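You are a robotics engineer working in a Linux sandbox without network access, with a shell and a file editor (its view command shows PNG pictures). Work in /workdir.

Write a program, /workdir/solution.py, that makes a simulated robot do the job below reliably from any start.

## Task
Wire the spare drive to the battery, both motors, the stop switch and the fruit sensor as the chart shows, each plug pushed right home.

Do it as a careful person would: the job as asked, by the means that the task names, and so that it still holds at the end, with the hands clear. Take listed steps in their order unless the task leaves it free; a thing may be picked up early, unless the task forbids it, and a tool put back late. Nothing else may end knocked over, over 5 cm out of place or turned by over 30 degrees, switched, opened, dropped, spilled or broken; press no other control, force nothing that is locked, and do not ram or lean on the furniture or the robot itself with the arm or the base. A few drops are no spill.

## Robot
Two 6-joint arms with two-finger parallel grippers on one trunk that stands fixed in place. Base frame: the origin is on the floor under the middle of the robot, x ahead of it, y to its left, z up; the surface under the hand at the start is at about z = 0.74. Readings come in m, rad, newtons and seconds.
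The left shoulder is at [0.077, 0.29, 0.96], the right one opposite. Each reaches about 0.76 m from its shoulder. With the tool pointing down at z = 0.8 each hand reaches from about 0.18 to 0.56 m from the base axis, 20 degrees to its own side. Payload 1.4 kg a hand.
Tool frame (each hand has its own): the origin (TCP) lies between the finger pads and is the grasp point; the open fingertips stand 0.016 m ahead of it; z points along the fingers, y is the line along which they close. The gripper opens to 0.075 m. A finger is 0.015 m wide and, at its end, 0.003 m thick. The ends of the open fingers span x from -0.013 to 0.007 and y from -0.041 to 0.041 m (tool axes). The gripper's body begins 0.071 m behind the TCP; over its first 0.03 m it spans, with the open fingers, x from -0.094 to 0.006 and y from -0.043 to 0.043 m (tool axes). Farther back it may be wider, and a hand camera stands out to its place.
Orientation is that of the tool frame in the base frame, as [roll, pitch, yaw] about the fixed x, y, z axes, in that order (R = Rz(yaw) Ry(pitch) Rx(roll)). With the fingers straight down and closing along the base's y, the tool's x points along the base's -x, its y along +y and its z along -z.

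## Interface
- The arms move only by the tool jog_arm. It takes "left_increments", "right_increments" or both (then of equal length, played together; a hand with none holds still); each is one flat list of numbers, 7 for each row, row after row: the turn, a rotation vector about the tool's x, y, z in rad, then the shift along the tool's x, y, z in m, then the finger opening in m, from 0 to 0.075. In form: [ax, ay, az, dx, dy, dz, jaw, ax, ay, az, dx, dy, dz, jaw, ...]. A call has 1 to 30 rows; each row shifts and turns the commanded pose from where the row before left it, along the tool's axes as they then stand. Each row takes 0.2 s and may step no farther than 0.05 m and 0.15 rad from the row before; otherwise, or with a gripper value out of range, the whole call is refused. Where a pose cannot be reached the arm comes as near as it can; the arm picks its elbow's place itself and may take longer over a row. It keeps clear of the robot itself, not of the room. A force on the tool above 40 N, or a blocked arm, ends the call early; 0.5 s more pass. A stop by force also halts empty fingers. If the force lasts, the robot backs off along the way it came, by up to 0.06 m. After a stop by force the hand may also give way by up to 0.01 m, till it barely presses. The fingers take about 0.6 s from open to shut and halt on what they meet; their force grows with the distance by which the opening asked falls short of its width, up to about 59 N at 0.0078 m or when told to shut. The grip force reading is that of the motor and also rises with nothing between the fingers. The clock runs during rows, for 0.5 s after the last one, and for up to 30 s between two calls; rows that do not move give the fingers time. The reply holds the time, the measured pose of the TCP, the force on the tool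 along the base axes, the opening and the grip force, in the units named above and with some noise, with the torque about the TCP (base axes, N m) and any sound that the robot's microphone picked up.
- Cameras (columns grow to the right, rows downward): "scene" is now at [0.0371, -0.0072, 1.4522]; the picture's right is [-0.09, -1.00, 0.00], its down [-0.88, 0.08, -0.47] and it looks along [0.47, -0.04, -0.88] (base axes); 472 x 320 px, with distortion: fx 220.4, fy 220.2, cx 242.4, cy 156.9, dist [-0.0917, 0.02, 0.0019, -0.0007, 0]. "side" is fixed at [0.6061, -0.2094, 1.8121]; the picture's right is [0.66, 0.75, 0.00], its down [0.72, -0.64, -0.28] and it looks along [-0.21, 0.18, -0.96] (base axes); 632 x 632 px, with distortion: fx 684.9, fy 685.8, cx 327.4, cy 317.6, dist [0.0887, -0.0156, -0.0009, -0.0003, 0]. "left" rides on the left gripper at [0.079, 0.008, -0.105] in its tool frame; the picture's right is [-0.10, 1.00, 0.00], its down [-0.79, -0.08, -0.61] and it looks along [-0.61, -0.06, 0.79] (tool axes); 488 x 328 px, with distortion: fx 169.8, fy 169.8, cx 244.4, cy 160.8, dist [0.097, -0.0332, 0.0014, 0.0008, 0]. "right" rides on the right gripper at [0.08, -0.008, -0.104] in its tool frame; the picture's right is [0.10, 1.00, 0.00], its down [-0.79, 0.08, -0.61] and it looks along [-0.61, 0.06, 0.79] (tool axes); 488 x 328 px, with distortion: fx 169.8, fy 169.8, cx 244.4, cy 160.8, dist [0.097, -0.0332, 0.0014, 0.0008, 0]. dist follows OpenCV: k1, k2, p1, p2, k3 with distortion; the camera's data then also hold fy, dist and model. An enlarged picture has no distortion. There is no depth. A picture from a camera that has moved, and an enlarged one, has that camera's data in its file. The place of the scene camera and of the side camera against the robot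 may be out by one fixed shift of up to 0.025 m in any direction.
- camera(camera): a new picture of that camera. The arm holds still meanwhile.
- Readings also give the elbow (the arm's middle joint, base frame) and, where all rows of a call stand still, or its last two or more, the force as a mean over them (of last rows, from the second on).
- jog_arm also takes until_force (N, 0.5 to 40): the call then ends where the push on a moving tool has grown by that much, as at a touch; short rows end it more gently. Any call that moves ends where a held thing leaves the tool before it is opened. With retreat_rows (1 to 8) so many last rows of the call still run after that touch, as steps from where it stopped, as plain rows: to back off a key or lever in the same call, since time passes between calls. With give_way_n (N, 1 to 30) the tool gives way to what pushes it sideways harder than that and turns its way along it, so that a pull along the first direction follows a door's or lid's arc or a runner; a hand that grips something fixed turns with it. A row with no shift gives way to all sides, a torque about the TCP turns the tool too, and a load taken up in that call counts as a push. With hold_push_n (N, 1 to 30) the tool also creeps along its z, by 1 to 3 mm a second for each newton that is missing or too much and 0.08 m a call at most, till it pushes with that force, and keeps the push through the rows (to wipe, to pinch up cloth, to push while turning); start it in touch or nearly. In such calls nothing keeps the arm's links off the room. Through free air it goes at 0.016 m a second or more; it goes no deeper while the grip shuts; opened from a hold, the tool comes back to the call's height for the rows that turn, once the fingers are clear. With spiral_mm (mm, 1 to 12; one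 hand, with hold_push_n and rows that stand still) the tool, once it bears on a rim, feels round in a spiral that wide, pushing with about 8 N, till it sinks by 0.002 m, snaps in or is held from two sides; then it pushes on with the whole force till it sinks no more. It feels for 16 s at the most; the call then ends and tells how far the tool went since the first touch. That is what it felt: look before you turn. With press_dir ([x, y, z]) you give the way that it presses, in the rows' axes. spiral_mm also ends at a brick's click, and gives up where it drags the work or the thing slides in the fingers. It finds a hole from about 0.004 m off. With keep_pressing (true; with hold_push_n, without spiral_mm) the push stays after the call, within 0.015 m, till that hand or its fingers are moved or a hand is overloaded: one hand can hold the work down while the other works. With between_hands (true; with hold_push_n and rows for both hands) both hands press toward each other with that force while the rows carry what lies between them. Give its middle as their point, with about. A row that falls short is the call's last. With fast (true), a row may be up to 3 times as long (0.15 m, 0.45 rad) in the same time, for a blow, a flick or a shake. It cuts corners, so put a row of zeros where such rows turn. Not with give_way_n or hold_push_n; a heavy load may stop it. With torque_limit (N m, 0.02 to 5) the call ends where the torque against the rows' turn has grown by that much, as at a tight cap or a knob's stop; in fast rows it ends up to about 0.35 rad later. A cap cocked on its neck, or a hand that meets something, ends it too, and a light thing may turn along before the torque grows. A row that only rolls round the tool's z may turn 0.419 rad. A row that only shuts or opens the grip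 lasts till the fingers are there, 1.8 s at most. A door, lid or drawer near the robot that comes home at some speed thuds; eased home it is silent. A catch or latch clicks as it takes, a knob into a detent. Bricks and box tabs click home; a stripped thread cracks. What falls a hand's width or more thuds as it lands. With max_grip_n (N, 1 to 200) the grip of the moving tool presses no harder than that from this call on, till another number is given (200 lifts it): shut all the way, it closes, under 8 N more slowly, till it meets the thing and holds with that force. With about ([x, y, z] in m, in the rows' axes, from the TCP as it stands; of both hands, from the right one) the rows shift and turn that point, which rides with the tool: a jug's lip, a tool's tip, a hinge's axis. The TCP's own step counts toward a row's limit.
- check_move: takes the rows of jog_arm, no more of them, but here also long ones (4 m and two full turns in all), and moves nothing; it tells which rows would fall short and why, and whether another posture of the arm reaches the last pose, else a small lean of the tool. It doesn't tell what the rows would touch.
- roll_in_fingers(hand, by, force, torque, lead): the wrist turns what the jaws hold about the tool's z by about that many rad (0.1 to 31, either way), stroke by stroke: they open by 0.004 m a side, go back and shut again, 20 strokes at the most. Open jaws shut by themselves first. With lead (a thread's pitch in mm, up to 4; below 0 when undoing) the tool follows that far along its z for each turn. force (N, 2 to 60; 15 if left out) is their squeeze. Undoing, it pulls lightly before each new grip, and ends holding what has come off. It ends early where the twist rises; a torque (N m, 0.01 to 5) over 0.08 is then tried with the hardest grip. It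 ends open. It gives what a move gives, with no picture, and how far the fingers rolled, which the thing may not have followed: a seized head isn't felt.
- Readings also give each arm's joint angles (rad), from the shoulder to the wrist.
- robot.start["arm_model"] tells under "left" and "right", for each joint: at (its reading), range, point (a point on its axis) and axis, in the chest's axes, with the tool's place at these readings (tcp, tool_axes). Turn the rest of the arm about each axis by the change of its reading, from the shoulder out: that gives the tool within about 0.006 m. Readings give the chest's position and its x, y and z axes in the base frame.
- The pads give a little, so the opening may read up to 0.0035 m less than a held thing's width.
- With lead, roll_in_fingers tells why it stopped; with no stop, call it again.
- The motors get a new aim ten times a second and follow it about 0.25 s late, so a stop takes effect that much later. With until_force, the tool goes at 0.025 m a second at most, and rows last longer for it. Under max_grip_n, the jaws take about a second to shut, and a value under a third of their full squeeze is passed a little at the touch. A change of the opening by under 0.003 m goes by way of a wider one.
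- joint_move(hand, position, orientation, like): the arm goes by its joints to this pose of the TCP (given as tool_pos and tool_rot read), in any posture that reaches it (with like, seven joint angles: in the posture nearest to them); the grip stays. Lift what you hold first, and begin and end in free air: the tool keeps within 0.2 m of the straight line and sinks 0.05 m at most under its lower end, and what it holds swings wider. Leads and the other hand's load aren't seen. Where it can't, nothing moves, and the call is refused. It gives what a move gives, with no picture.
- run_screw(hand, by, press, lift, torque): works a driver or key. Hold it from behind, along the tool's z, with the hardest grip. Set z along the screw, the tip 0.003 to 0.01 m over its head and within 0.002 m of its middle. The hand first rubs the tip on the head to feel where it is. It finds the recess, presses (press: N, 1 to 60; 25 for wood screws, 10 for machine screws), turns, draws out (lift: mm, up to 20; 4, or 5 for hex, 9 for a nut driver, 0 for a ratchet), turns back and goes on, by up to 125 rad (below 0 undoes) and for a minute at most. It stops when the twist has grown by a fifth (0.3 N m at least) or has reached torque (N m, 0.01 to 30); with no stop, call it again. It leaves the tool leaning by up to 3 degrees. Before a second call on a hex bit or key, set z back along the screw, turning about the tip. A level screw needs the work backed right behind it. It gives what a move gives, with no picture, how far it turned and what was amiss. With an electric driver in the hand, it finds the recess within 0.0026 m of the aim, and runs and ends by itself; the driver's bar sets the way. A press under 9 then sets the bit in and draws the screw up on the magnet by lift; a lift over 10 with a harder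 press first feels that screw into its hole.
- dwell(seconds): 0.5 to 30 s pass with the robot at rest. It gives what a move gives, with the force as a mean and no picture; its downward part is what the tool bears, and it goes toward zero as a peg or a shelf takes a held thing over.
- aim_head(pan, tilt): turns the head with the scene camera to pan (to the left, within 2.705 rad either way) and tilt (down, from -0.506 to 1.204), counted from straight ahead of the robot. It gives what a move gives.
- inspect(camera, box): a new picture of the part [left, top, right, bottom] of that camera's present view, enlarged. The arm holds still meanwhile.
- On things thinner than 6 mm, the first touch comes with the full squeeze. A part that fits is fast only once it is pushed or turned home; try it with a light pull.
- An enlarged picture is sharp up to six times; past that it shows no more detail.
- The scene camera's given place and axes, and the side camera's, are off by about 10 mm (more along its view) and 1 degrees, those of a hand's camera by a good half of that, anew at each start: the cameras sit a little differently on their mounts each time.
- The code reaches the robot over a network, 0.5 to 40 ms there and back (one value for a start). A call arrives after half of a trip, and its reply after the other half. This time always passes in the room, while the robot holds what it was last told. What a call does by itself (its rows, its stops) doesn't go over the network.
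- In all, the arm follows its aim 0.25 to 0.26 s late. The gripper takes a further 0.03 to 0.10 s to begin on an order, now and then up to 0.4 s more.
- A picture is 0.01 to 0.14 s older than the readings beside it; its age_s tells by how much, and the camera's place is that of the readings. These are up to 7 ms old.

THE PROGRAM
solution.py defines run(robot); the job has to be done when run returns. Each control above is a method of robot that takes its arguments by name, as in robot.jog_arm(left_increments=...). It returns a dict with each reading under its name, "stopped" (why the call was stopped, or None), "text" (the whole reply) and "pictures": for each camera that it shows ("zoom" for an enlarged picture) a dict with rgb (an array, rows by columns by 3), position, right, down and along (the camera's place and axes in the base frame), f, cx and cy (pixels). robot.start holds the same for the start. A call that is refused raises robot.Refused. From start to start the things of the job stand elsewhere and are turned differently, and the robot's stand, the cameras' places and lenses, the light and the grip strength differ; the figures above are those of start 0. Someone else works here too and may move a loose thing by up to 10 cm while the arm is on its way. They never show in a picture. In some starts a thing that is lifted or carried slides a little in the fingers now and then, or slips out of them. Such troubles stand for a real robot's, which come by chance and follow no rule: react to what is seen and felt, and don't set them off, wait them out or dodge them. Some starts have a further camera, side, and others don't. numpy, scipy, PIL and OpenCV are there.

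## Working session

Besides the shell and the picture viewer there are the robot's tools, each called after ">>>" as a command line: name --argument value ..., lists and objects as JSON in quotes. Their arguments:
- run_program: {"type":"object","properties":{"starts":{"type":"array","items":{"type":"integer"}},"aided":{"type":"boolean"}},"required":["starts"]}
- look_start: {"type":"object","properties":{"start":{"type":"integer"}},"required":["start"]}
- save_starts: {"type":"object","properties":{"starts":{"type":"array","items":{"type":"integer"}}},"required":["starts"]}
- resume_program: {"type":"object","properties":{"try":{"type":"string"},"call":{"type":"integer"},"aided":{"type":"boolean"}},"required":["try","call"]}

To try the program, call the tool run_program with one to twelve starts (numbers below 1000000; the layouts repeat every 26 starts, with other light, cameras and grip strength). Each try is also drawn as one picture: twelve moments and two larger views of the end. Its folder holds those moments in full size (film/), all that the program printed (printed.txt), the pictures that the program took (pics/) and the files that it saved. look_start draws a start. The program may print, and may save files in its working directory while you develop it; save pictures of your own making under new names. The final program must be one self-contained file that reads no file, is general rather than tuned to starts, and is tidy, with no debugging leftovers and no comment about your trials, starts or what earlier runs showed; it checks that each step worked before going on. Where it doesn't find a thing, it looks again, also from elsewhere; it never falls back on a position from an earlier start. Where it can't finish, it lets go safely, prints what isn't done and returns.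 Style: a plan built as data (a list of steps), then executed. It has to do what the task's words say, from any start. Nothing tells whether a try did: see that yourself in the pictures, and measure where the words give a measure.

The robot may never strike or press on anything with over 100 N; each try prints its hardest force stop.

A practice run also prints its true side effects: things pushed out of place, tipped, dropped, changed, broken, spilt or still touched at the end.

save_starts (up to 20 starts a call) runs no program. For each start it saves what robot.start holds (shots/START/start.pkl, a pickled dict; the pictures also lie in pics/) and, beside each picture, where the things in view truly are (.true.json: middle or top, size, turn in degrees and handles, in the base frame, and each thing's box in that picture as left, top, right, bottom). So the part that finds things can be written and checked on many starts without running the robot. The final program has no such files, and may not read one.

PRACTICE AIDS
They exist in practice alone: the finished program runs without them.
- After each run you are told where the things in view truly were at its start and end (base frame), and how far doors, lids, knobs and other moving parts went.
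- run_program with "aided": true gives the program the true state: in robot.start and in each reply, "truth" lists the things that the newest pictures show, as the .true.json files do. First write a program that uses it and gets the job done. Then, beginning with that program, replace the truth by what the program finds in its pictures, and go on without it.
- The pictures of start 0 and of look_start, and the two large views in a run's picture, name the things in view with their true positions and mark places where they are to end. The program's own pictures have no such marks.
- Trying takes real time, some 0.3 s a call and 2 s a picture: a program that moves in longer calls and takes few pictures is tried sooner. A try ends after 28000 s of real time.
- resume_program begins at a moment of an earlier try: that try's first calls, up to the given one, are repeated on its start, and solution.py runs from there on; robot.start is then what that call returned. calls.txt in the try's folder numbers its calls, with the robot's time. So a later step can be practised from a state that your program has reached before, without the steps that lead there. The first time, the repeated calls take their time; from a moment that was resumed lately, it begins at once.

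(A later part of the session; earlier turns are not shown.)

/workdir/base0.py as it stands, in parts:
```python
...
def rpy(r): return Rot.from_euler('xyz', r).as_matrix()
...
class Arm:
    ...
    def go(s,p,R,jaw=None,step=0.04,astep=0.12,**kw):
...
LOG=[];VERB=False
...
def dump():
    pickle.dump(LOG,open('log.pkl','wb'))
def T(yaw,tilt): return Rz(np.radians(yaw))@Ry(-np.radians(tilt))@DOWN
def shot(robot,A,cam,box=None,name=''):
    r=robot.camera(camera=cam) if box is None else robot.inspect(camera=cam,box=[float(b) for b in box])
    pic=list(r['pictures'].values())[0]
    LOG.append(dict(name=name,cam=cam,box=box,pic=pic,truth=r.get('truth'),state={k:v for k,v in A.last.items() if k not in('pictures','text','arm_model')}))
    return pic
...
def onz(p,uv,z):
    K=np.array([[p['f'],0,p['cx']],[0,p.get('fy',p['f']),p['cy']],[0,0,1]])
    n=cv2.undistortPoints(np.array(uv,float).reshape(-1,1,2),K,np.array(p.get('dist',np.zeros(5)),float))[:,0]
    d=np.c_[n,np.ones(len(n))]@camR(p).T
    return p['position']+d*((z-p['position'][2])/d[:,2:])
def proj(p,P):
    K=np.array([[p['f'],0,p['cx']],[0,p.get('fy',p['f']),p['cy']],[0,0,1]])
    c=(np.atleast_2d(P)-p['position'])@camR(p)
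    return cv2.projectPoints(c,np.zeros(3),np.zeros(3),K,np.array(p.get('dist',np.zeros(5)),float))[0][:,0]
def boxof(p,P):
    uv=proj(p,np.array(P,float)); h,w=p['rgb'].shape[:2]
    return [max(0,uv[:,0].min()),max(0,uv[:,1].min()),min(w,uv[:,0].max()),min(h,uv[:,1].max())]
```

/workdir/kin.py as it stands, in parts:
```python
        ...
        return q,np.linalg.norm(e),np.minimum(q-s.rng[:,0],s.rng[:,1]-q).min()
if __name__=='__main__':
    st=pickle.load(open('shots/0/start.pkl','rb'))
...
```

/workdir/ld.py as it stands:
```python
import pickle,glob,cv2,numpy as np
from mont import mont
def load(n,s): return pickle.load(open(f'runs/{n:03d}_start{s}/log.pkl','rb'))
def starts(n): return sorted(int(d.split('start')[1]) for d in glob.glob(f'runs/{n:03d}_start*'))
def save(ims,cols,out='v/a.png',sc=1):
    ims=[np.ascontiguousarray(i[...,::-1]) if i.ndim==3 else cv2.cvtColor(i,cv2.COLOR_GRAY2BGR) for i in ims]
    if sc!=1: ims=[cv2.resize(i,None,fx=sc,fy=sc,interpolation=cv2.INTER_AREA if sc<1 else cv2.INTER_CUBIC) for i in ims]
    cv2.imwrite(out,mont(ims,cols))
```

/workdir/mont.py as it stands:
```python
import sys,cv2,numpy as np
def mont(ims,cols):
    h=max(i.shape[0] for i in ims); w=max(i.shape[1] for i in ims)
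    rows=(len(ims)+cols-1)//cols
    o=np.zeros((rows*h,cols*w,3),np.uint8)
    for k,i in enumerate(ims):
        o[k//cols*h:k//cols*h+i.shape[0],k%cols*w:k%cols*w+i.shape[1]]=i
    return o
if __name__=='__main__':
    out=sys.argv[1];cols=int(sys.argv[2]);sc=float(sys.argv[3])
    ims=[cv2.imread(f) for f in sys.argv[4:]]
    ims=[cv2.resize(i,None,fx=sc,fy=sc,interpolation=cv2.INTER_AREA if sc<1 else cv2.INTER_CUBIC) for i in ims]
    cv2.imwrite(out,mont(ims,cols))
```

View /workdir/v/a.png

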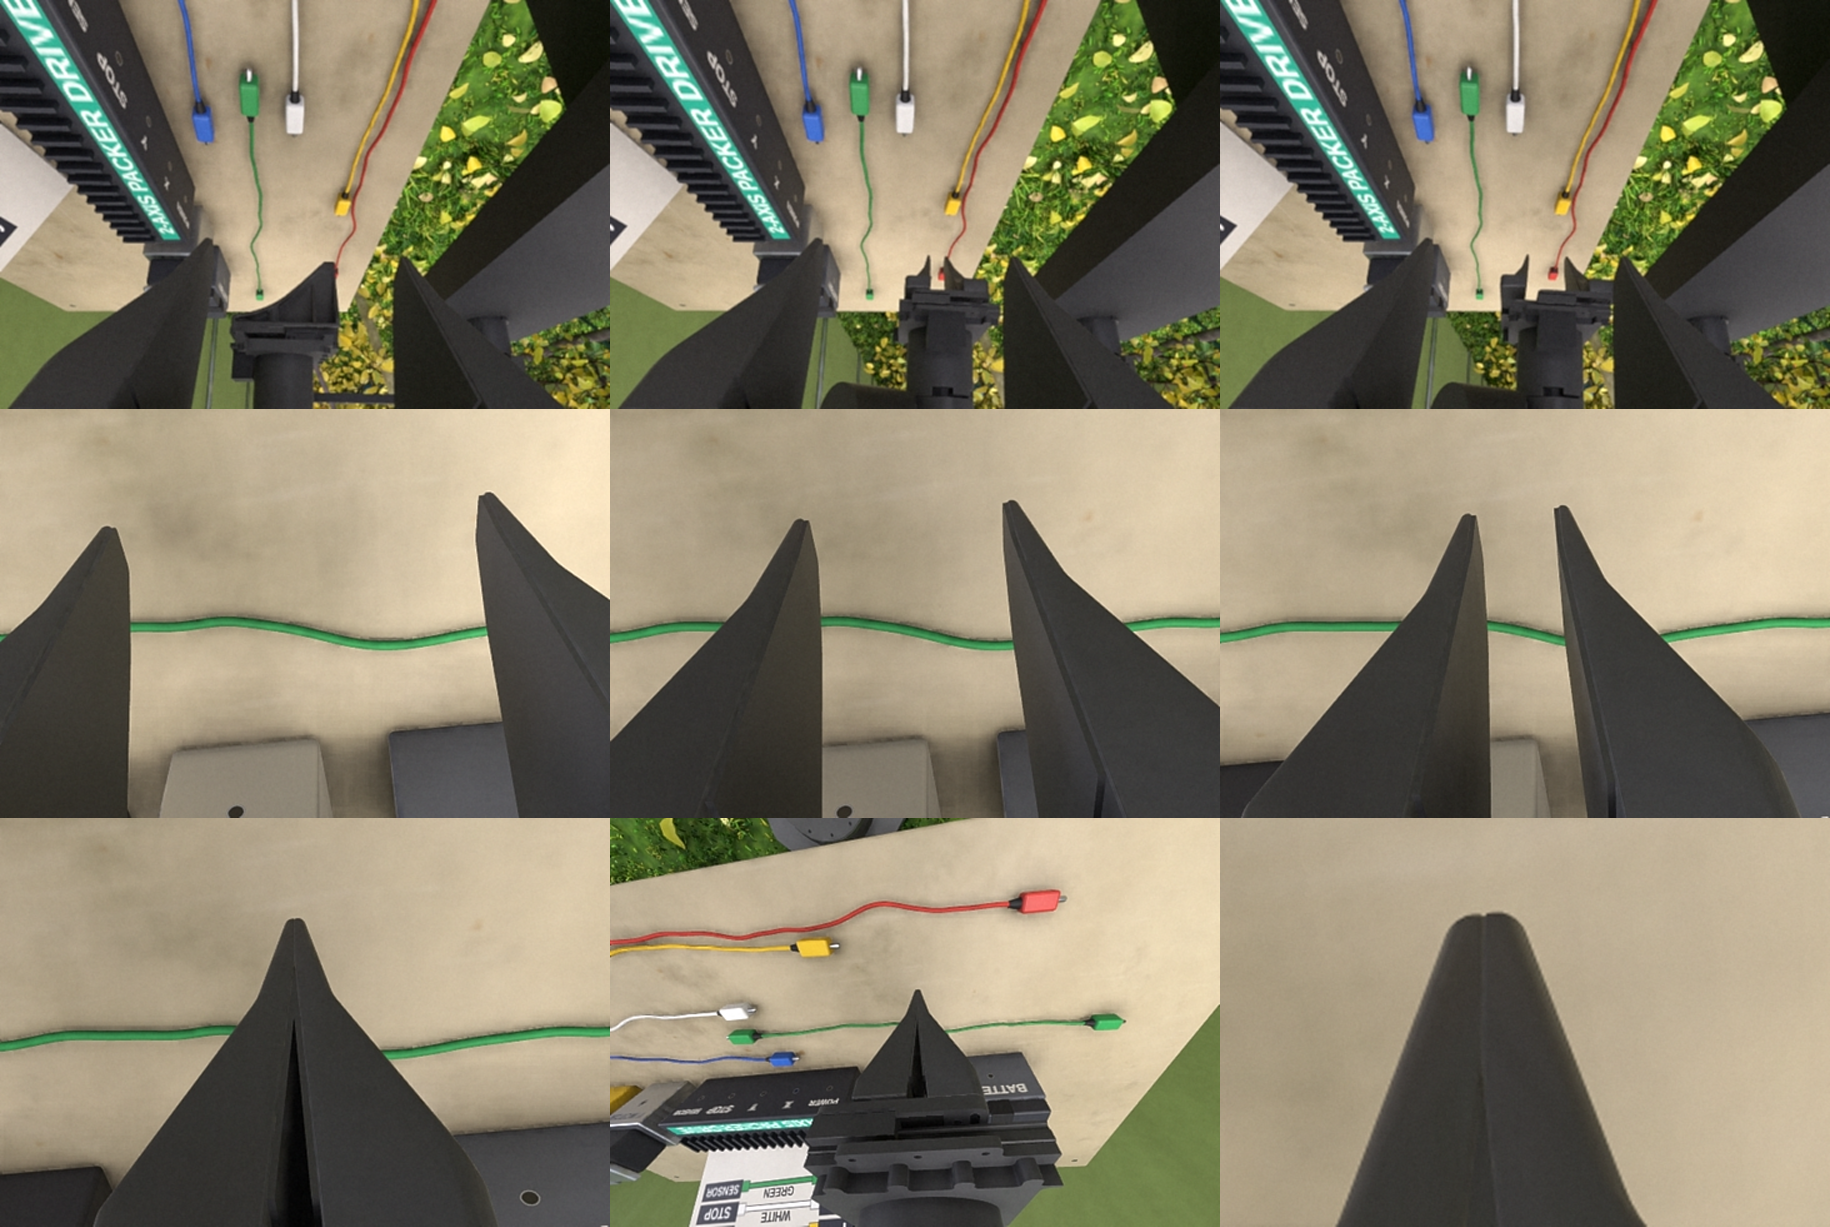

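```bash
cd /workdir; cat > exp5.py <<'E'
def run(robot):
    L=Arm(robot,'left');R=Arm(robot,'right')
    LOG.append(dict(name='start',start={k:v for k,v in robot.start.items() if k!='pictures'}))
    R.go([0.30,-0.25,0.95],T(45,20))
    L.go([0.33,0.12,0.86],T(0,0),jaw=0.016)
    R.go([0.34,-0.03,0.87],T(90,45))
    for yaw,j in ((0,0.016),(-90,0.016),(-90,0.04)):
        L.go([0.33,0.12,0.87],T(yaw,0),jaw=j)
        R.last=robot.dwell(seconds=0.5)
        w=shot(robot,R,'right',name='w')
        p=np.array(R.last['left_tool_pos'])
        shot(robot,R,'right',boxof(w,[p+[0.12,0,0.11],p+[-0.06,0,-0.04]]),name='side')
    dump()
E
cat base0.py kinlib.py exp5.py > solution.py
```

```text
(no output)
```

>>> run_program --starts '[0]'

```text
start 0: the program ran to its end; ended at 14 s after 15 calls; force stops 0; side effects: none; picture: runs/008_start0/film.png
truly, at the start (base frame, m): red lead middle [0.282, 0.125, 0.743]; red plug middle [0.293, 0.357, 0.748], turned 135.0 degrees; red plug middle [0.271, -0.108, 0.748], turned 51.0 degrees; blue lead middle [0.432, -0.202, 0.743]; blue plug middle [0.451, 0.03, 0.748], turned 39.0 degrees; blue plug middle [0.414, -0.434, 0.748], turned 119.0 degrees; yellow lead middle [0.285, -0.085, 0.743]; yellow plug middle [0.304, 0.147, 0.748], turned 105.0 degrees; yellow plug middle [0.266, -0.317, 0.748], turned 143.0 degrees; white lead middle [0.363, -0.215, 0.743]; white plug middle [0.366, 0.018, 0.748], turned 82.0 degrees; white plug middle [0.36, -0.448, 0.748], turned 51.0 degrees; green lead middle [0.422, 0.232, 0.743]; green plug middle [0.439, 0.465, 0.748], turned 60.0 degrees; green plug middle [0.404, 0.0, 0.748], turned 64.0 degrees
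truly, at the end (base frame, m): red lead middle [0.282, 0.125, 0.743]; red plug middle [0.293, 0.357, 0.748], turned 135.0 degrees; red plug middle [0.271, -0.108, 0.748], turned 51.0 degrees; blue lead middle [0.432, -0.202, 0.743]; blue plug middle [0.451, 0.03, 0.748], turned 39.0 degrees; blue plug middle [0.414, -0.434, 0.748], turned 119.0 degrees; yellow lead middle [0.285, -0.085, 0.743]; yellow plug middle [0.304, 0.147, 0.748], turned 105.0 degrees; yellow plug middle [0.266, -0.317, 0.748], turned 143.0 degrees; white lead middle [0.363, -0.215, 0.743]; white plug middle [0.366, 0.018, 0.748], turned 82.0 degrees; white plug middle [0.36, -0.448, 0.748], turned 51.0 degrees; green lead middle [0.422, 0.232, 0.743]; green plug middle [0.439, 0.465, 0.748], turned 60.0 degrees; green plug middle [0.404, 0.0, 0.748], turned 64.0 degrees; wiring chart middle [0.758, -0.066, 0.873], turned -80.0 degrees
```

```bash
cd /workdir; python3 -c "
from ld import *
from base0 import *
ims=[]
for e in load(8,0):
  if e['name']=='side':
    p=np.array(e['state']['left_tool_pos']);R=rpy(e['state']['left_tool_rot'])
    # resample on the tool's mid plane, 5 px/mm
    ax=R[:,0] if len(ims)==0 else R[:,1]
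    a,b=np.meshgrid(np.arange(-110,50,.25)/1e3 if len(ims)==0 else np.arange(-80,80,.25)/1e3,np.arange(-120,40,.25)/1e3)
    P=p+a.reshape(-1,1)*ax+b.reshape(-1,1)*R[:,2]
    if len(ims)==0: P=P-0.008*R[:,1]
    uv=proj(e['pic'],P).reshape(*a.shape,2).astype(np.float32)
    im=cv2.remap(e['pic']['rgb'],uv[...,0],uv[...,1],cv2.INTER_CUBIC)
    im=(255*(im/255.)**0.6).astype(np.uint8)
    im[::40,::2]=(255,0,0);im[::2,::40]=(255,0,0)
    ims.append(im)
save(ims,3)
"
```

```text
(no output)
```

View /workdir/v/a.png

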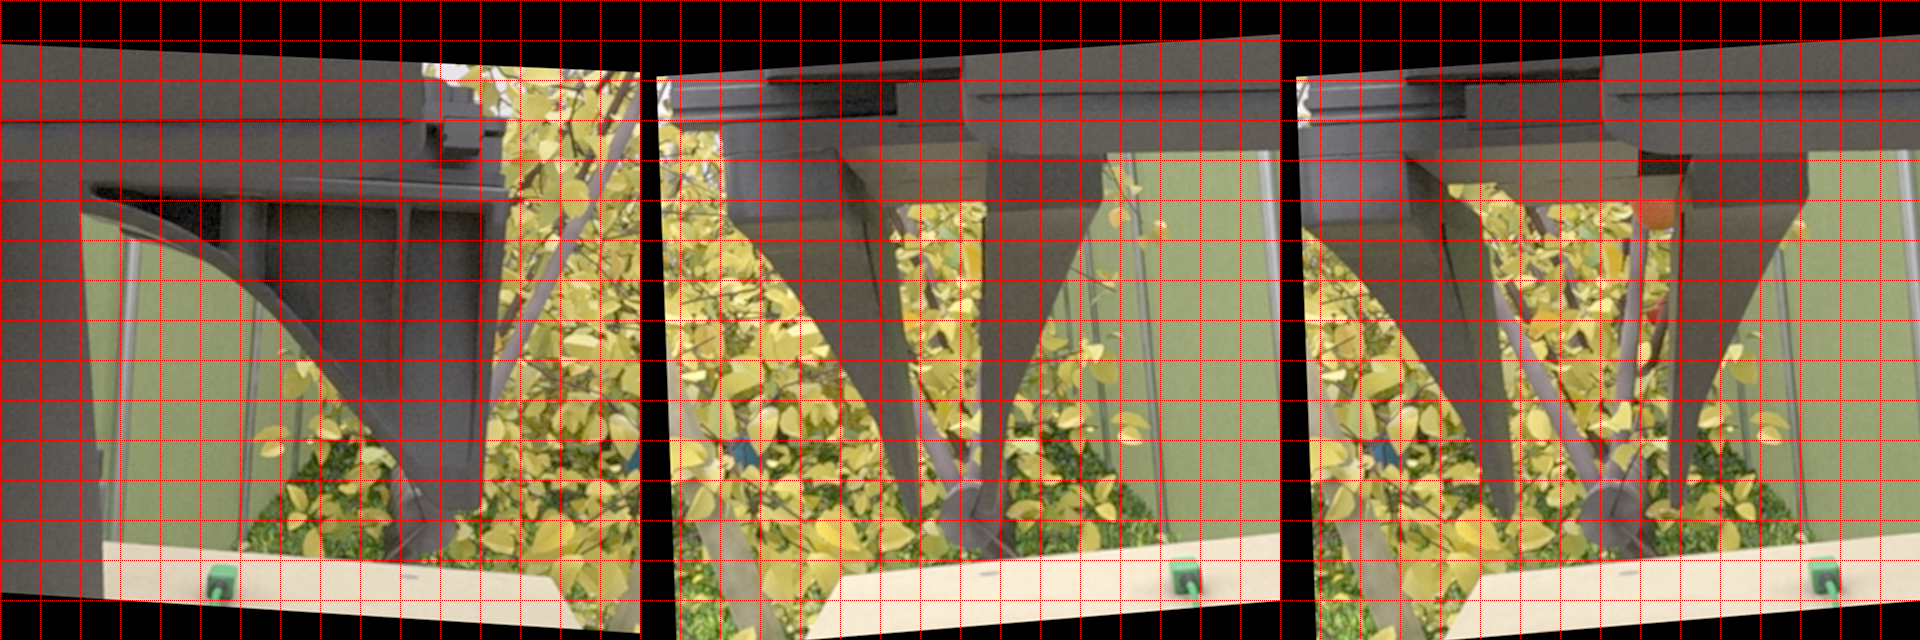

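```bash
cd /workdir; mkdir -p src; cat > ba.py <<'E'
import numpy as np,cv2,pickle
from scipy.optimize import least_squares
from scipy.spatial.transform import Rotation as Rot
from ld import *
np.set_printoptions(precision=4, suppress=True, linewidth=170)
def frame(R=np.eye(3),p=(0,0,0)):
    T=np.eye(4);T[:3,:3]=R;T[:3,3]=p;return T
def twist(x): return frame(Rot.from_rotvec(x[:3]).as_matrix(),x[3:6])
def carry(T,P): return P@T[:3,:3].T+T[:3,3]
inv=np.linalg.inv
class View:
    def __init__(s,p):
        s.f=p['f'];s.c=np.array([p['cx'],p['cy']]);rgb=p['rgb']
        if 'dist' in p:
            K=np.array([[p['f'],0,p['cx']],[0,p['fy'],p['cy']],[0,0,1]]);K2=K.copy();K2[1,1]=K[0,0]
            rgb=cv2.undistort(rgb,K,np.array(p['dist']),None,K2)
        s.rgb=rgb.astype(np.float32);s.log=np.log(s.rgb+20)
        s.pose=frame(Rot.from_matrix(np.column_stack([p['right'],p['down'],p['along']])).as_matrix(),p['position'])
    def px(s,C): return C[...,:2]/np.maximum(C[...,2:],1e-3)*s.f+s.c
    def inside(s,uv,m=3): return (uv>m).all(-1)&(uv[...,0]<s.rgb.shape[1]-1-m)&(uv[...,1]<s.rgb.shape[0]-1-m)
def sample(img,uv):
    uv=uv.astype(np.float32);sh=uv.shape[:-1];uv=uv.reshape(sh[0],-1,2)
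    return cv2.remap(img,uv[...,0],uv[...,1],cv2.INTER_LINEAR,borderMode=cv2.BORDER_REPLICATE).reshape(*sh,*img.shape[2:])
# y, width, height, depth
G=np.array([[.320,.110,.075,.065],[.198,.07,.07,.06],[0,.256,.078,.07],[-.198,.07,.07,.06],[-.295,.064,.072,.06],[-.385,.055,.072,.055]])
COL=np.array([(75,75,82),(150,143,130),(42,40,46),(150,143,130),(200,155,20),(35,75,140),(190,172,140)],float)
SZ=0.036;RAD=0.002
def sockets(G,sz): return np.array([[0,y,sz] for y in (G[0,0],G[1,0],.1,.05,0,-.05,-.1,G[3,0],G[4,0],G[5,0])])
SU=[0,1,2,2,2,2,2,3,4,5]
def boxes(G):
    lo=np.c_[np.zeros(6),G[:,0]-G[:,1]/2,np.zeros(6)];hi=np.c_[G[:,3],G[:,0]+G[:,1]/2,G[:,2]];return lo,hi
def hidden(eye,P,lo,hi):
    d=P-eye;t0=(lo[:,None]-eye)/d;t1=(hi[:,None]-eye)/d
    a=np.minimum(t0,t1).max(-1);b=np.maximum(t0,t1).min(-1)
    return ((a<b)&(a<1)&(b>0))
def finger_mask(v,jaw,mount):
    m=np.zeros(v.rgb.shape[:2],np.uint8)
    parts=[[(x,s*(jaw/2+y),z) for x,y,z in [(.007,0,.016),(-.005,0,.016),(.007,.003,.016),(.008,.008,-.01),(.008,0,-.07),(-.07,0,-.06),(.008,.032,-.065),(-.07,.032,-.065)]] for s in(1,-1)]
    parts.append([(x,y,z) for x in(-.09,.008) for y in(-.07,.07) for z in(-.06,-.12)])
    for p in parts:
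        C=carry(inv(mount),np.array(p));C[:,2]=np.maximum(C[:,2],.01)
        cv2.fillConvexPoly(m,cv2.convexHull(np.clip(v.px(C),-5000,5000).astype(np.int32)),1)
    k=int(v.f*0.08)|1
    return cv2.dilate(m,np.ones((k,k),np.uint8))>0
def patches():
    P=[];C=[]
    for k,(y,w,h,d) in enumerate(G):
        ys=np.linspace(y-w/2+.004,y+w/2-.004,int(w/.009))
        for z in (.005,.015,.027,.045,.066):
            P+=[(0,a,z) for a in ys];C+=[k]*len(ys)
        for x in(-.006,-.02):
            P+=[(x,a,0) for a in ys];C+=[6]*len(ys)
    for a in (.392,.25,.146,-.146,-.248,-.342,-.43):
        P+=[(x,a,0) for x in(-.005,0.002,.01)]*2;C+=[6]*6
    return np.array(P),np.log(COL[C]+20)
def coarse(v,T,sig,piv,mask=None):
    P,C=patches();rng=np.random.default_rng(0);mu=np.zeros(6);sd=sig.copy()
    img=cv2.GaussianBlur(v.log,(0,0),1.5)
    for it in range(8):
        X=mu+sd*rng.standard_normal((1500 if it else 4000,6));X[0]=mu
        Q=(P-piv-X[:,None,3:])@Rot.from_rotvec(X[:,:3]).as_matrix()+piv
        uv=v.px(carry(inv(T),Q));w=v.inside(uv,6)
        if mask is not None: w&=sample(mask.astype(np.uint8),uv)==0
        D=sample(img,uv)-C;w=w[...,None]
        D=D-(D*w).sum(1,keepdims=True)/np.maximum(w.sum(1,keepdims=True),1)
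        e=np.minimum(np.linalg.norm(D,axis=-1),.8)
        cost=((e*w[...,0]).sum(1)+20*.8)/(w.sum((1,2))+20)+0.003*((X/sig)**2).sum(1)
        b=np.argsort(cost)[:30];mu=X[b[:5]].mean(0);sd=X[b].std(0)*1.1
    return frame(p=piv)@twist(mu)@frame(p=-piv)@T,cost[b[0]]
def edge_list():
    E=[]
    for k,(y,w,h,d) in enumerate(G):
        for ax,L in ((0,d),(1,w),(2,h)):
            o=[a for a in range(3) if a!=ax]
            for s0 in(0,1):
                for s1 in(0,1):
                    for t in np.linspace(.005/L,1-.005/L,int(L/.006)):
                        u=np.zeros(3);u[ax]=t;u[o[0]]=s0;u[o[1]]=s1
                        n0=np.zeros(3);n0[o[0]]=2*s0-1;n1=np.zeros(3);n1[o[1]]=2*s1-1
                        if k in(0,1,3) and u[2]==1 and not(k and u[0]==0): continue
                        E.append((k,*u,*n0,*n1))
    return np.array(E)
EL=edge_list()
def edge_pts(G,E,eye,r=RAD):
    lo,hi=boxes(G);k=E[:,0].astype(int);n0=E[:,4:7];n1=E[:,7:10]
    A=lo[k]+(hi[k]-lo[k])*E[:,1:4]-r*(n0+n1);t=np.cross(n0,n1)
    n=np.cross(t,A-eye);n/=np.linalg.norm(n,axis=1)[:,None];n*=np.sign((n*(n0+n1)).sum(1))[:,None]
    a=((eye-A)*n0).sum(1);b=((eye-A)*n1).sum(1)
    return A+r*n,t,n,(a>0)!=(b>0)
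def find_edges(v,T,G,reach,mask=None):
    eye=T[:3,3];P,t,n,sil=edge_pts(G,EL,eye);lo,hi=boxes(G)
    h=hidden(eye,P,lo-.001,hi+.001);h[EL[:,0].astype(int),np.arange(len(P))]=False
    ex_lo=np.array([[0,.265,.07],[.005,.17,.07],[.005,-.226,.07],[.005,-.32,.07],[.015,-.4,.07],[.03,-.125,.07]]);ex_hi=np.array([[.065,.375,.098],[.06,.226,.135],[.06,-.17,.135],[.055,-.27,.1],[.04,-.37,.12],[.07,.125,.09]])
    h2=hidden(eye,P+(P-eye)*.3,ex_lo,ex_hi).any(0)
    C=carry(inv(T),P);uv=v.px(C)
    ok=sil&~h.any(0)&~h2&v.inside(uv,reach+6)&(C[:,2]>.05)
    if mask is not None: ok&=sample(mask.astype(np.uint8),uv[None])[0]==0
    i=np.flatnonzero(ok)
    if len(i)==0: return i,np.zeros((0,2)),np.zeros((0,2)),np.zeros(0)
    uv=uv[i];tt=v.px(carry(inv(T),P[i]+.001*t[i]))-uv;tt/=np.linalg.norm(tt,axis=1)[:,None];nn=tt[:,::-1]*[1,-1]
    s=np.arange(-reach-1,reach+1.01,.5)
    prof=sample(v.rgb,uv[:,None,None]+s[None,:,None,None]*nn[:,None,None]+np.arange(-2,3)[None,None,:,None]*tt[:,None,None]).mean(2)
    g=np.linalg.norm((prof[:,2:]-prof[:,:-2])/(prof.mean((1,2),keepdims=True)+30),axis=-1);s=s[1:-1]
    j=np.clip(np.argmax(g*np.exp(-.5*(s/reach)**2),1),1,len(s)-2);a,b,c=[g[np.arange(len(j)),j+d] for d in(-1,0,1)]
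    off=s[j]+.5*np.clip(.5*(a-c)/np.minimum(a-2*b+c,-1e-6),-1,1)
    k=b>.05
    return i[k],(uv+off[:,None]*nn)[k],nn[k],b[k]
def find_socket(v,T,S,face,reach):
    C=carry(inv(T),S[None])[0];res=.0002;n=int((.0055+reach)/res);a=np.arange(-n,n+1)*res
    uv=v.px(carry(inv(T),S+np.stack(np.broadcast_arrays(0,a[None],a[:,None]),-1)))
    if not v.inside(uv,1).all() or C[2]<.05: return None
    pt=sample(v.rgb.mean(2),uv);m=int(.0055/res);r=np.hypot(*np.meshgrid(*[np.arange(-m,m+1)*res]*2))
    tp=np.where(r<.0033,45.,np.where(r<.0039,150.,face)).astype(np.float32)
    sy=res/np.linalg.norm(uv[n,n+1]-uv[n,n]);sz=res/np.linalg.norm(uv[n+1,n]-uv[n,n])
    tp=cv2.GaussianBlur(tp,(0,0),sigmaX=.7*sy/res,sigmaY=.7*sz/res,borderType=cv2.BORDER_REPLICATE)
    c=cv2.matchTemplate(pt,tp,cv2.TM_CCOEFF_NORMED);_,sc,_,(x,y)=cv2.minMaxLoc(c)
    if sc<.6 or min(x,y)<1 or max(x,y)>len(c)-2: return None
    dx=.5*(c[y,x-1]-c[y,x+1])/(c[y,x-1]-2*sc+c[y,x+1]);dy=.5*(c[y-1,x]-c[y+1,x])/(c[y-1,x]-2*sc+c[y+1,x])
    return v.px(carry(inv(T),S+[0,(x+dx+m-n)*res,(y+dy+m-n)*res])),sc
def measure(vs,ms,T,G,sz,reach):
    O=[]
    for v,m in zip(vs,ms):
        D=np.linalg.norm(T[[0,2],3]);px=max(2,reach*v.f/D)
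        e=find_edges(v,T,G,px,m);ss=[]
        for k,S in enumerate(sockets(G,sz)):
            r=find_socket(v,T,S,COL[SU[k]].mean(),max(reach,.0015))
            if r is not None and (m is None or not m[int(r[0][1]),int(r[0][0])]): ss.append((k,*r[0],r[1]))
        O.append((v,e,np.array(ss).reshape(-1,4)))
    return O
def resid(O,T,G,sz,r=RAD):
    R=[];Ti=inv(T)
    for v,(i,uv,nn,w),ss in O:
        R.append(((v.px(carry(Ti,edge_pts(G,EL[i],T[:3,3],r)[0]))-uv)*nn).sum(1)/.6)
        R.append((v.px(carry(Ti,sockets(G,sz)[ss[:,0].astype(int)]))-ss[:,1:3]).ravel()/.25)
    return np.concatenate(R)
def refine(vs,ms,T,G,sz,reaches=(.005,.003,.002,.0012)):
    for reach in reaches:
        O=measure(vs,ms,T,G,sz,reach)
        s=least_squares(lambda x:np.r_[resid(O,T@twist(x),G,sz),x/([.05]*3+[.02]*3)],np.zeros(6),loss='cauchy',f_scale=reach/.0012,x_scale=[1,1,1,.2,.2,.2])
        T=T@twist(s.x)
    return T,O
def draw(v,T,G,sz,o):
    im=v.rgb.astype(np.uint8).copy();i,uv,nn,w=o[1]
    for p in v.px(carry(inv(T),edge_pts(G,EL[i],T[:3,3])[0])): cv2.circle(im,tuple(int(round(a)) for a in p),1,(255,0,255),-1)
    for p in o[2]: cv2.circle(im,tuple(int(round(a)) for a in p[1:3]),2,(0,255,0),-1)
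    return im
def toolpose(st,side): return frame(Rot.from_euler('xyz',st[side+'_tool_rot']).as_matrix(),st[side+'_tool_pos'])
if __name__=='__main__':
    D=[];ims=[]
    for s in starts(6):
        L=load(6,s);b=[e for e in L if e['name']=='bench'][0];B=frame(p=b['O'])
        w=View([e for e in L if e['name']=='wide'][0]['pic'])
        T,c=coarse(w,inv(B)@w.pose,np.array([.005,.005,.02,.02,.04,.01]),np.zeros(3))
        vs=[View(e['pic']) for e in L if e['name']=='row']
        T,O=refine(vs,[None]*3,T,G,SZ,(.008,.005,.003,.002));D.append(dict(s=s,cam='scene',vs=vs,ms=[None]*3,T=T))
        B=w.pose@inv(T);print(s,c,B[:3,3],np.degrees(Rot.from_matrix(B[:3,:3]).as_rotvec()),[len(o[2]) for o in O])
        B=frame(p=[*B[:2,3],.74])
        if s in(0,17): ims+=[draw(v,T,G,SZ,o) for v,o in zip(vs,O)]
        H=[e for e in L if e['name'].startswith('hand')]
        for a,z in zip(H[::2],H[1::2]):
            vs=[View(a['pic']),View(z['pic'])];tp=toolpose(a['state'],a['cam']);mount=inv(tp)@vs[0].pose
            ms=[finger_mask(v,.075,mount) for v in vs];T0=inv(B)@vs[0].pose
            T,c=coarse(vs[0],T0,np.array([.04,.04,.04,.012,.015,.008]),T0[:3,3],ms[0])
            T,O=refine(vs,ms,T,G,SZ);r=resid(O,T,G,SZ)
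            D.append(dict(s=s,cam=a['cam'],vs=vs,ms=ms,T=T,state=a['state'],B=B))
            print('  ',a['cam'],'%.2f'%c,[len(o[2]) for o in O],len(r),'%.2f'%np.median(abs(r)),np.degrees(Rot.from_matrix(T[:3,:3]@T0[:3,:3].T).as_rotvec()),(T[:3,3]-T0[:3,3])*1e3)
            if s==14: ims+=[draw(v,T,G,SZ,o) for v,o in zip(vs,O)]
    save(ims,4,sc=0.9);pickle.dump(D,open('ba.pkl','wb'))
E
time python3 ba.py
```

```text
0 0.3822896018449894 [0.4696 0.0185 0.758 ] [1.1627 3.0277 0.5593] [2, 5, 3]
   left 0.29 [2, 0] 96 0.26 [-0.9579 -0.7884 -3.5514] [ 11.9562  17.3109 -13.3752]
   left 0.34 [4, 1] 200 0.38 [ 1.0771 -7.9211 -1.1278] [-16.8125  23.1306 -31.2027]
   left 0.31 [0, 0] 202 0.44 [ 1.9918  0.9952 -0.4028] [-11.7532  20.6032   1.5322]
   right 0.33 [0, 0] 188 0.81 [ 0.8682 -0.6449 -3.3096] [-17.5548  33.3323  -5.8692]
   right 0.34 [1, 0] 146 0.38 [-2.5991  1.8061 -4.8185] [ 20.8257  18.0144 -14.3951]
   right 0.31 [0, 0] 164 0.32 [-2.0241  2.938  -0.5907] [-1.6457 10.468   3.2761]
3 0.3964275251765223 [ 0.497  -0.1153  0.7471] [-0.0488  1.8418  0.0726] [2, 5, 3]
   left 0.35 [0, 0] 149 0.39 [-0.156  -0.2234 -2.7056] [ 15.8696 -10.8083  -1.4383]
   left 0.35 [0, 0] 203 0.53 [-0.7093  0.9998 -3.7026] [ 6.9856 -4.5078  6.6271]
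   left 0.32 [0, 0] 183 0.43 [ 0.5079  1.4798 -1.5188] [ 13.2865 -13.8632   3.0886]
   right 0.35 [0, 0] 213 0.58 [ 2.2497  2.8587 -0.5195] [10.3197 -5.2619  5.0626]
   right 0.36 [0, 0] 185 0.54 [ 0.5149  3.8179 -0.8125] [10.1756 -7.6912  7.7921]
   right 0.35 [0, 0] 150 0.59 [-0.5006  0.9293 -0.1314] [-1.1165 -8.6     0.6478]
5 0.38745624254161615 [0.5331 0.0072 0.7573] [-0.1314  1.6968  0.959 ] [2, 5, 3]
   left 0.32 [0, 0] 117 0.90 [0.1846 0.3363 1.9463] [-2.3034  5.2621 11.8493]
   left 0.41 [0, 0] 154 1.48 [-1.6822  0.6532 -1.8208] [-1.8873 26.2895 14.4262]
   left 0.37 [0, 0] 198 0.53 [ 0.4417 -1.2319  2.4125] [-4.2378 -0.1088 -5.8153]
   right 0.39 [0, 0] 182 0.84 [-3.3665 -3.2632  0.2912] [ -7.9316  12.9745 -23.2492]
   right 0.41 [0, 0] 183 0.43 [-4.6744  2.5705  2.8789] [-11.0398   0.4563   9.597 ]
   right 0.35 [0, 0] 173 0.38 [-5.3583  0.446   2.8992] [ 9.3202  3.8735 -8.0701]
12 0.42218621372564674 [ 0.5491 -0.0131  0.7635] [ 0.2793  2.3885 -0.2782] [2, 5, 3]
   left 0.39 [0, 0] 102 1.45 [ 6.2918 -4.5359  1.9678] [-12.5547  -4.8241  21.4076]
   left 0.44 [0, 0] 182 1.21 [ 2.5279 -1.926  -3.587 ] [22.2769 -5.8856 15.3494]
   left 0.43 [0, 0] 172 0.71 [ 3.2384  0.6297 -3.2673] [ 22.3046 -11.5238  12.3748]
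   right 0.35 [0, 0] 181 0.50 [-3.8433 -1.5706  3.1459] [  3.2716 -20.1152   0.6415]
   right 0.44 [1, 0] 179 1.23 [-3.0941 -2.7863 -0.14  ] [11.6449 -4.6317 -4.2257]
   right 0.41 [0, 0] 176 1.40 [-1.1319 -2.9099  2.5555] [-1.0418 -9.1982 12.966 ]
14 0.3530421172647576 [0.5295 0.1234 0.7563] [0.7004 3.249  0.5095] [2, 5, 3]
   left 0.28 [0, 0] 129 0.39 [-1.4525 -0.3402  1.9621] [-6.2959 23.0309  2.6259]
   left 0.29 [0, 0] 211 0.38 [-1.8565 -0.3844  1.4498] [-6.9668 24.983   3.6415]
   left 0.29 [1, 0] 209 0.55 [ 0.3164 -0.7437  5.7339] [ 3.2783  4.4617 -2.4408]
   right 0.38 [0, 0] 167 1.39 [-1.6677 -6.1212 -4.714 ] [-28.4877  42.249   -8.7464]
   right 0.36 [0, 0] 137 1.38 [  0.526  -14.147    2.8029] [-15.1058  -8.0959 -43.2952]
   right 0.29 [0, 0] 200 0.32 [ 0.1261 -0.6491 -2.4321] [-2.6533 29.0063 -4.4832]
17 0.38707138519163614 [0.5457 0.1166 0.7489] [0.3173 2.4403 0.4421] [2, 5, 3]
   left 0.29 [0, 0] 140 0.49 [-0.6516  1.4996 -1.4331] [ 9.6971 15.8459  6.0901]
   left 0.33 [0, 0] 173 0.45 [-0.1816  0.7245 -1.7876] [ 7.6118 18.7633  3.1908]
   left 0.31 [0, 0] 216 0.40 [ 0.2251  1.6985 -2.7624] [ 6.6487 21.5185  6.7849]
   right 0.35 [0, 0] 216 0.85 [ 1.5556  1.4834 -0.2065] [14.2496 27.4583  1.9936]
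   right 0.35 [1, 0] 185 0.57 [ 1.4581 -8.9879  0.2628] [ 13.4146  17.1451 -39.4865]
   right 0.31 [0, 0] 181 0.42 [ 1.1701 -0.0086 -0.6124] [15.7558 26.4964 -9.0562]
real	0m45.716s
user	0m43.848s
sys	0m3.679s
```

View /workdir/v/a.png

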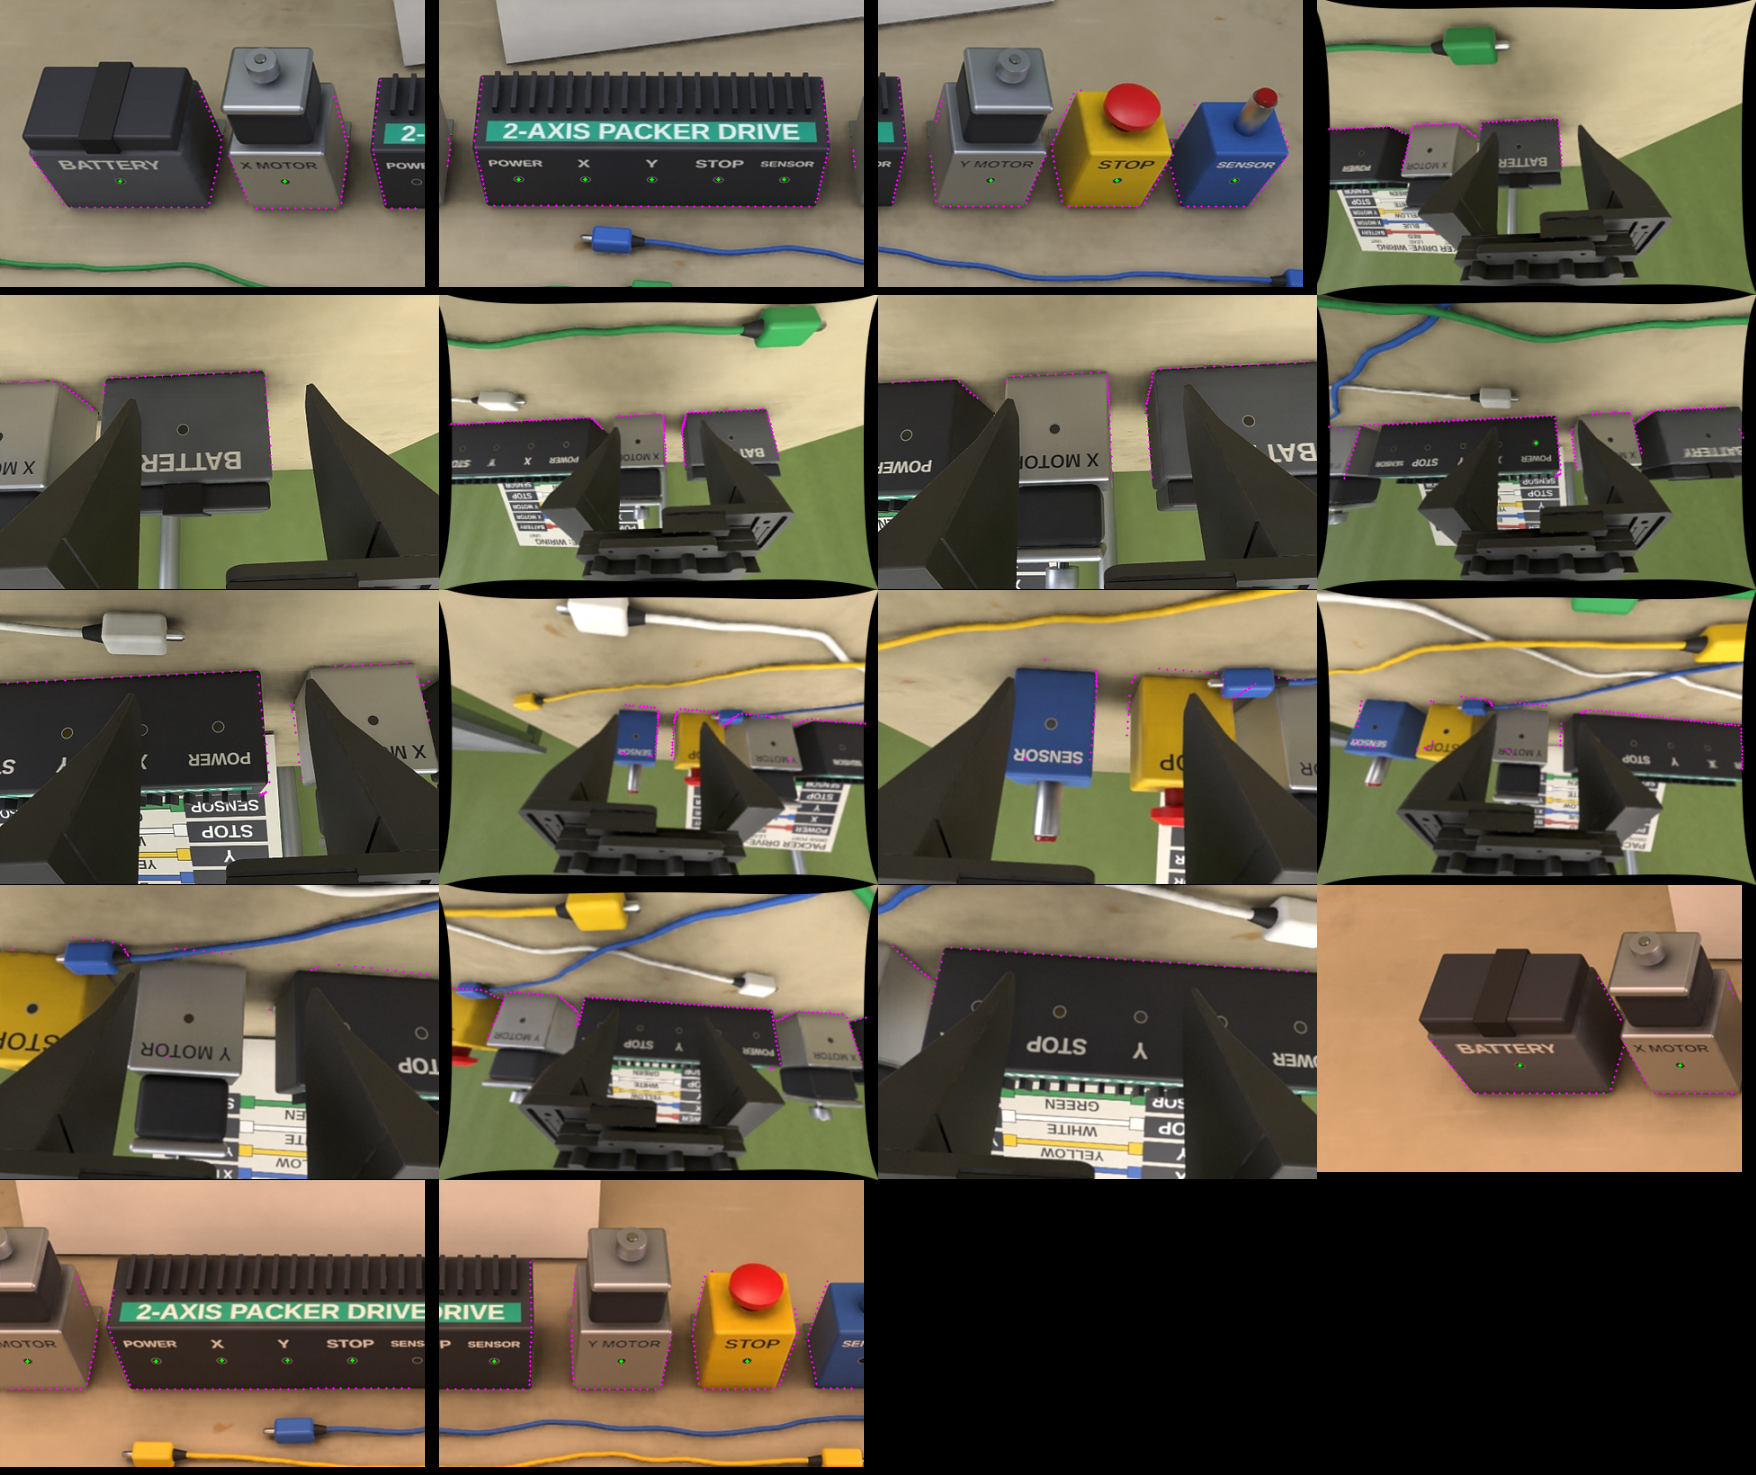

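```bash
cd /workdir; cat > ba2.py <<'E'
import ba
from ba import *
from scipy.sparse import lil_matrix
D=pickle.load(open('ba.pkl','rb'))
G=ba.G.copy();sz=0.038;rad=0.002
def meas(d,reach,sreach):
    O=[];T=d['T']
    for v,m in zip(d['vs'],d['ms']):
        px=max(2,reach*v.f/np.linalg.norm(T[[0,2],3]));e=find_edges(v,T,G,px,m);ss=[]
        for k,S in enumerate(sockets(G,sz)):
            r=find_socket(v,T,S,COL[SU[k]].mean(),sreach)
            if r is not None and (m is None or not m[int(r[0][1]),int(r[0][0])]): ss.append((k,*r[0],r[1]))
        O.append((v,e,np.array(ss).reshape(-1,4)))
    return O
for it,(reach,sr) in enumerate([(.005,.008),(.004,.008),(.003,.006),(.002,.004),(.002,.003),(.0015,.003)]):
    for d in D:
        if it<4 and d['cam']!='scene' and d.get('med',1)>.45:
            T0=inv(d['B'])@d['vs'][0].pose; ba.G=G
            d['T'],c=coarse(d['vs'][0],T0,np.array([.03,.03,.04,.012,.015,.005]),T0[:3,3],d['ms'][0])
        for k in range(2):
            d['O']=meas(d,reach*(2-k),sr)
            s=least_squares(lambda x:np.r_[resid(d['O'],d['T']@twist(x),G,sz,rad),x/([.05]*3+[.02]*3)],np.zeros(6),loss='cauchy',f_scale=reach/.001,x_scale=[1,1,1,.2,.2,.2]);d['T']=d['T']@twist(s.x)
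        d['med']=np.median(abs(s.fun))
    th=np.percentile([d['med'] for d in D],70);U=[d for d in D if d['med']<=th or d['cam']=='scene']
    def unpack(x):
        g=G+x[:24].reshape(6,4);g[2,0]=0;return g,sz+x[24],rad+x[25]
    def f(x):
        g,z,r=unpack(x)
        return np.concatenate([resid(d['O'],d['T']@twist(x[26+6*i:32+6*i]),g,z,r) for i,d in enumerate(U)]+[x[:26]/.005])
    x=np.zeros(26+6*len(U));n=[len(resid(d['O'],d['T'],G,sz)) for d in U];o=np.r_[0,np.cumsum(n)]
    for gn in range(8):
        r0=f(x);J=np.zeros((len(r0),len(x)))
        for j in range(26):
            e=x.copy();e[j]+=1e-5;J[:,j]=(f(e)-r0)/1e-5
        for j in range(6):
            e=x.copy();e[26+j::6]+=1e-5;c=(f(e)-r0)/1e-5
            for i in range(len(U)):J[o[i]:o[i+1],26+6*i+j]=c[o[i]:o[i+1]]
        w=1/(1+(r0/(reach/.001))**2);x-=np.linalg.solve((J.T*w)@J+np.eye(len(x)),(J.T*w)@r0)
    G,sz,rad=unpack(x)
    for i,d in enumerate(U):d['T']=d['T']@twist(x[26+6*i:32+6*i])
    print(it,th,sz,rad)
print(G*1e3)
for d in D:
    if d['cam']=='scene':
        B=d['vs'][0].pose@inv(d['T']);print(d['s'],B[:3,3],np.degrees(Rot.from_matrix(B[:3,:3]).as_rotvec()));continue
    T0=inv(d['B'])@d['vs'][0].pose;T=d['T']
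    print('  ',d['cam'],[len(o[2]) for o in d['O']],'%.2f'%d['med'],np.degrees(Rot.from_matrix(T[:3,:3]@T0[:3,:3].T).as_rotvec()).round(1),((T[:3,3]-T0[:3,3])*1e3).round(1))
pickle.dump((D,G,sz,rad),open('ba2.pkl','wb'))
E
time python3 ba2.py
```

```text
0 0.9718764145932988 0.03965609467724608 0.003441978721611153
1 0.5125363782590083 0.040013629332926244 0.0035315734037081555
2 0.4968919624938466 0.03998330356361474 0.0035681636294055733
3 0.4795247470050387 0.039964065402430325 0.003593334738830316
4 0.4694249442122177 0.03996419368865498 0.003584030627914414
5 0.413959844438118 0.0399237859229946 0.003546512167275552
[[ 319.8506  109.8061   78.2903   70.5772]
 [ 197.8989   70.1405   45.1346   68.3918]
 [   0.      259.2431   78.8541   72.5887]
 [-198.0361   70.1852  127.8032   68.4719]
 [-294.9315   62.2204   74.3331   60.0289]
 [-384.8648   55.6477   74.2032   50.4651]]
0 [0.4708 0.0188 0.7548] [1.1219 0.4964 0.5111]
   left [4, 2] 0.33 [ 0.2  0.9 -1. ] [-8.8 22.7  4. ]
   left [5, 1] 0.31 [ 0.9  1.7 -1.4] [-8.6 23.8  5.6]
   left [5, 1] 0.35 [ 1.6  1.8 -1.3] [-8.5 25.9  4.2]
   right [3, 1] 0.34 [ 1.8  3.8 -1.2] [-3.1 24.8  6.5]
   right [0, 0] 0.40 [-3.   1.7 -5.7] [ 24.6  21.5 -16. ]
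   right [6, 2] 0.41 [-2.2  2.8 -0.8] [-1.7 12.1  3.3]
3 [ 0.498  -0.115   0.7443] [-0.1806 -0.7188 -0.0037]
   left [4, 1] 0.31 [ 0.4 -0.1 -1.5] [ 12.7 -14.7   1.1]
   left [6, 2] 0.32 [ 0.5  0.  -1.5] [ 12.3 -14.6   0.2]
   left [6, 3] 0.32 [ 0.5  0.5 -1.5] [ 12.4 -14.2   0.3]
   right [3, 1] 0.38 [ 2.1  1.7 -0.7] [ 8.8 -4.3  1.8]
   right [5, 1] 0.36 [ 0.8  2.2 -0.3] [ 7.3 -9.3  3. ]
   right [2, 1] 0.67 [-0.5 -5.5  0.1] [-11.5 -12.5 -21.3]
5 [0.5344 0.008  0.7541] [-0.4075 -1.0066  0.7679]
   left [0, 0] 0.82 [-0.7  3.1  0.3] [ 6.9 12.9 19.9]
   left [5, 1] 0.41 [ 0.2 -0.7  1.8] [-3.   3.2 -4. ]
   left [5, 1] 0.47 [ 0.1 -1.4  1.7] [-3.4  4.2 -6.1]
   right [3, 1] 0.43 [-3.2  2.4  2.8] [ 9.4  7.3 -5.4]
   right [7, 1] 0.41 [-4.5  1.3  3.2] [ 9.6  3.6 -5.9]
   right [4, 1] 0.36 [-5.2  0.5  3.3] [10.7  0.8 -7.8]
12 [ 0.5507 -0.013   0.7603] [ 0.2926 -0.7327 -0.2605]
   left [1, 1] 1.41 [ 2.3 -6.9  4.8] [ 25.6 -25.7 -14.7]
   left [0, 0] 1.37 [ 0.8  0.7 -3.2] [28.4 -4.6 17.4]
   left [6, 3] 0.40 [ 3.3 -2.  -3.2] [24.5 -8.5  1.1]
   right [3, 1] 0.35 [-4.2 -2.1  2.5] [  0.8 -18.1   0.4]
   right [1, 0] 0.95 [-1.  -0.9  2.9] [  3.  -15.4  13.1]
   right [5, 2] 0.37 [-2.3 -3.4  2.9] [ -0.4 -10.3  -1.5]
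14 [0.5311 0.1234 0.753 ] [0.7597 0.0904 0.5297]
   left [3, 1] 0.30 [-1.5 -1.1  2. ] [-6.2 22.6 -0.1]
   left [5, 2] 0.38 [-1.6 -1.2  2. ] [-6.  22.3  0.2]
   left [1, 1] 0.47 [-0.2 -4.1  5. ] [ -0.    8.  -13.9]
   right [0, 0] 0.85 [-0.5  1.2 -5.7] [-9.5 43.9 15.9]
   right [1, 0] 0.52 [-1.9 -2.6 -6.8] [ 27.   27.9 -23.5]
   right [5, 3] 0.38 [ 0.3 -0.5 -2.1] [-1.7 26.  -3.8]
17 [0.5477 0.1167 0.745 ] [ 0.6612 -0.6519  0.6873]
   left [1, 0] 0.38 [-0.7  0.6 -1.6] [10.2 16.6  2.7]
   left [3, 0] 0.30 [-0.2  0.6 -1.7] [ 9.1 18.2  2.8]
   left [4, 0] 0.49 [ 0.6  1.8 -2.1] [10.1 19.1  5.9]
   right [3, 1] 0.39 [ 1.  -0.8 -1.3] [15.3 31.3 -7. ]
   right [5, 2] 0.37 [ 0.8 -0.4 -1.3] [15.3 30.4 -7.6]
   right [4, 2] 0.43 [ 0.8 -0.2 -1.4] [15.5 31.1 -8.8]
real	2m12.223s
user	2m15.351s
sys	0m6.721s
```

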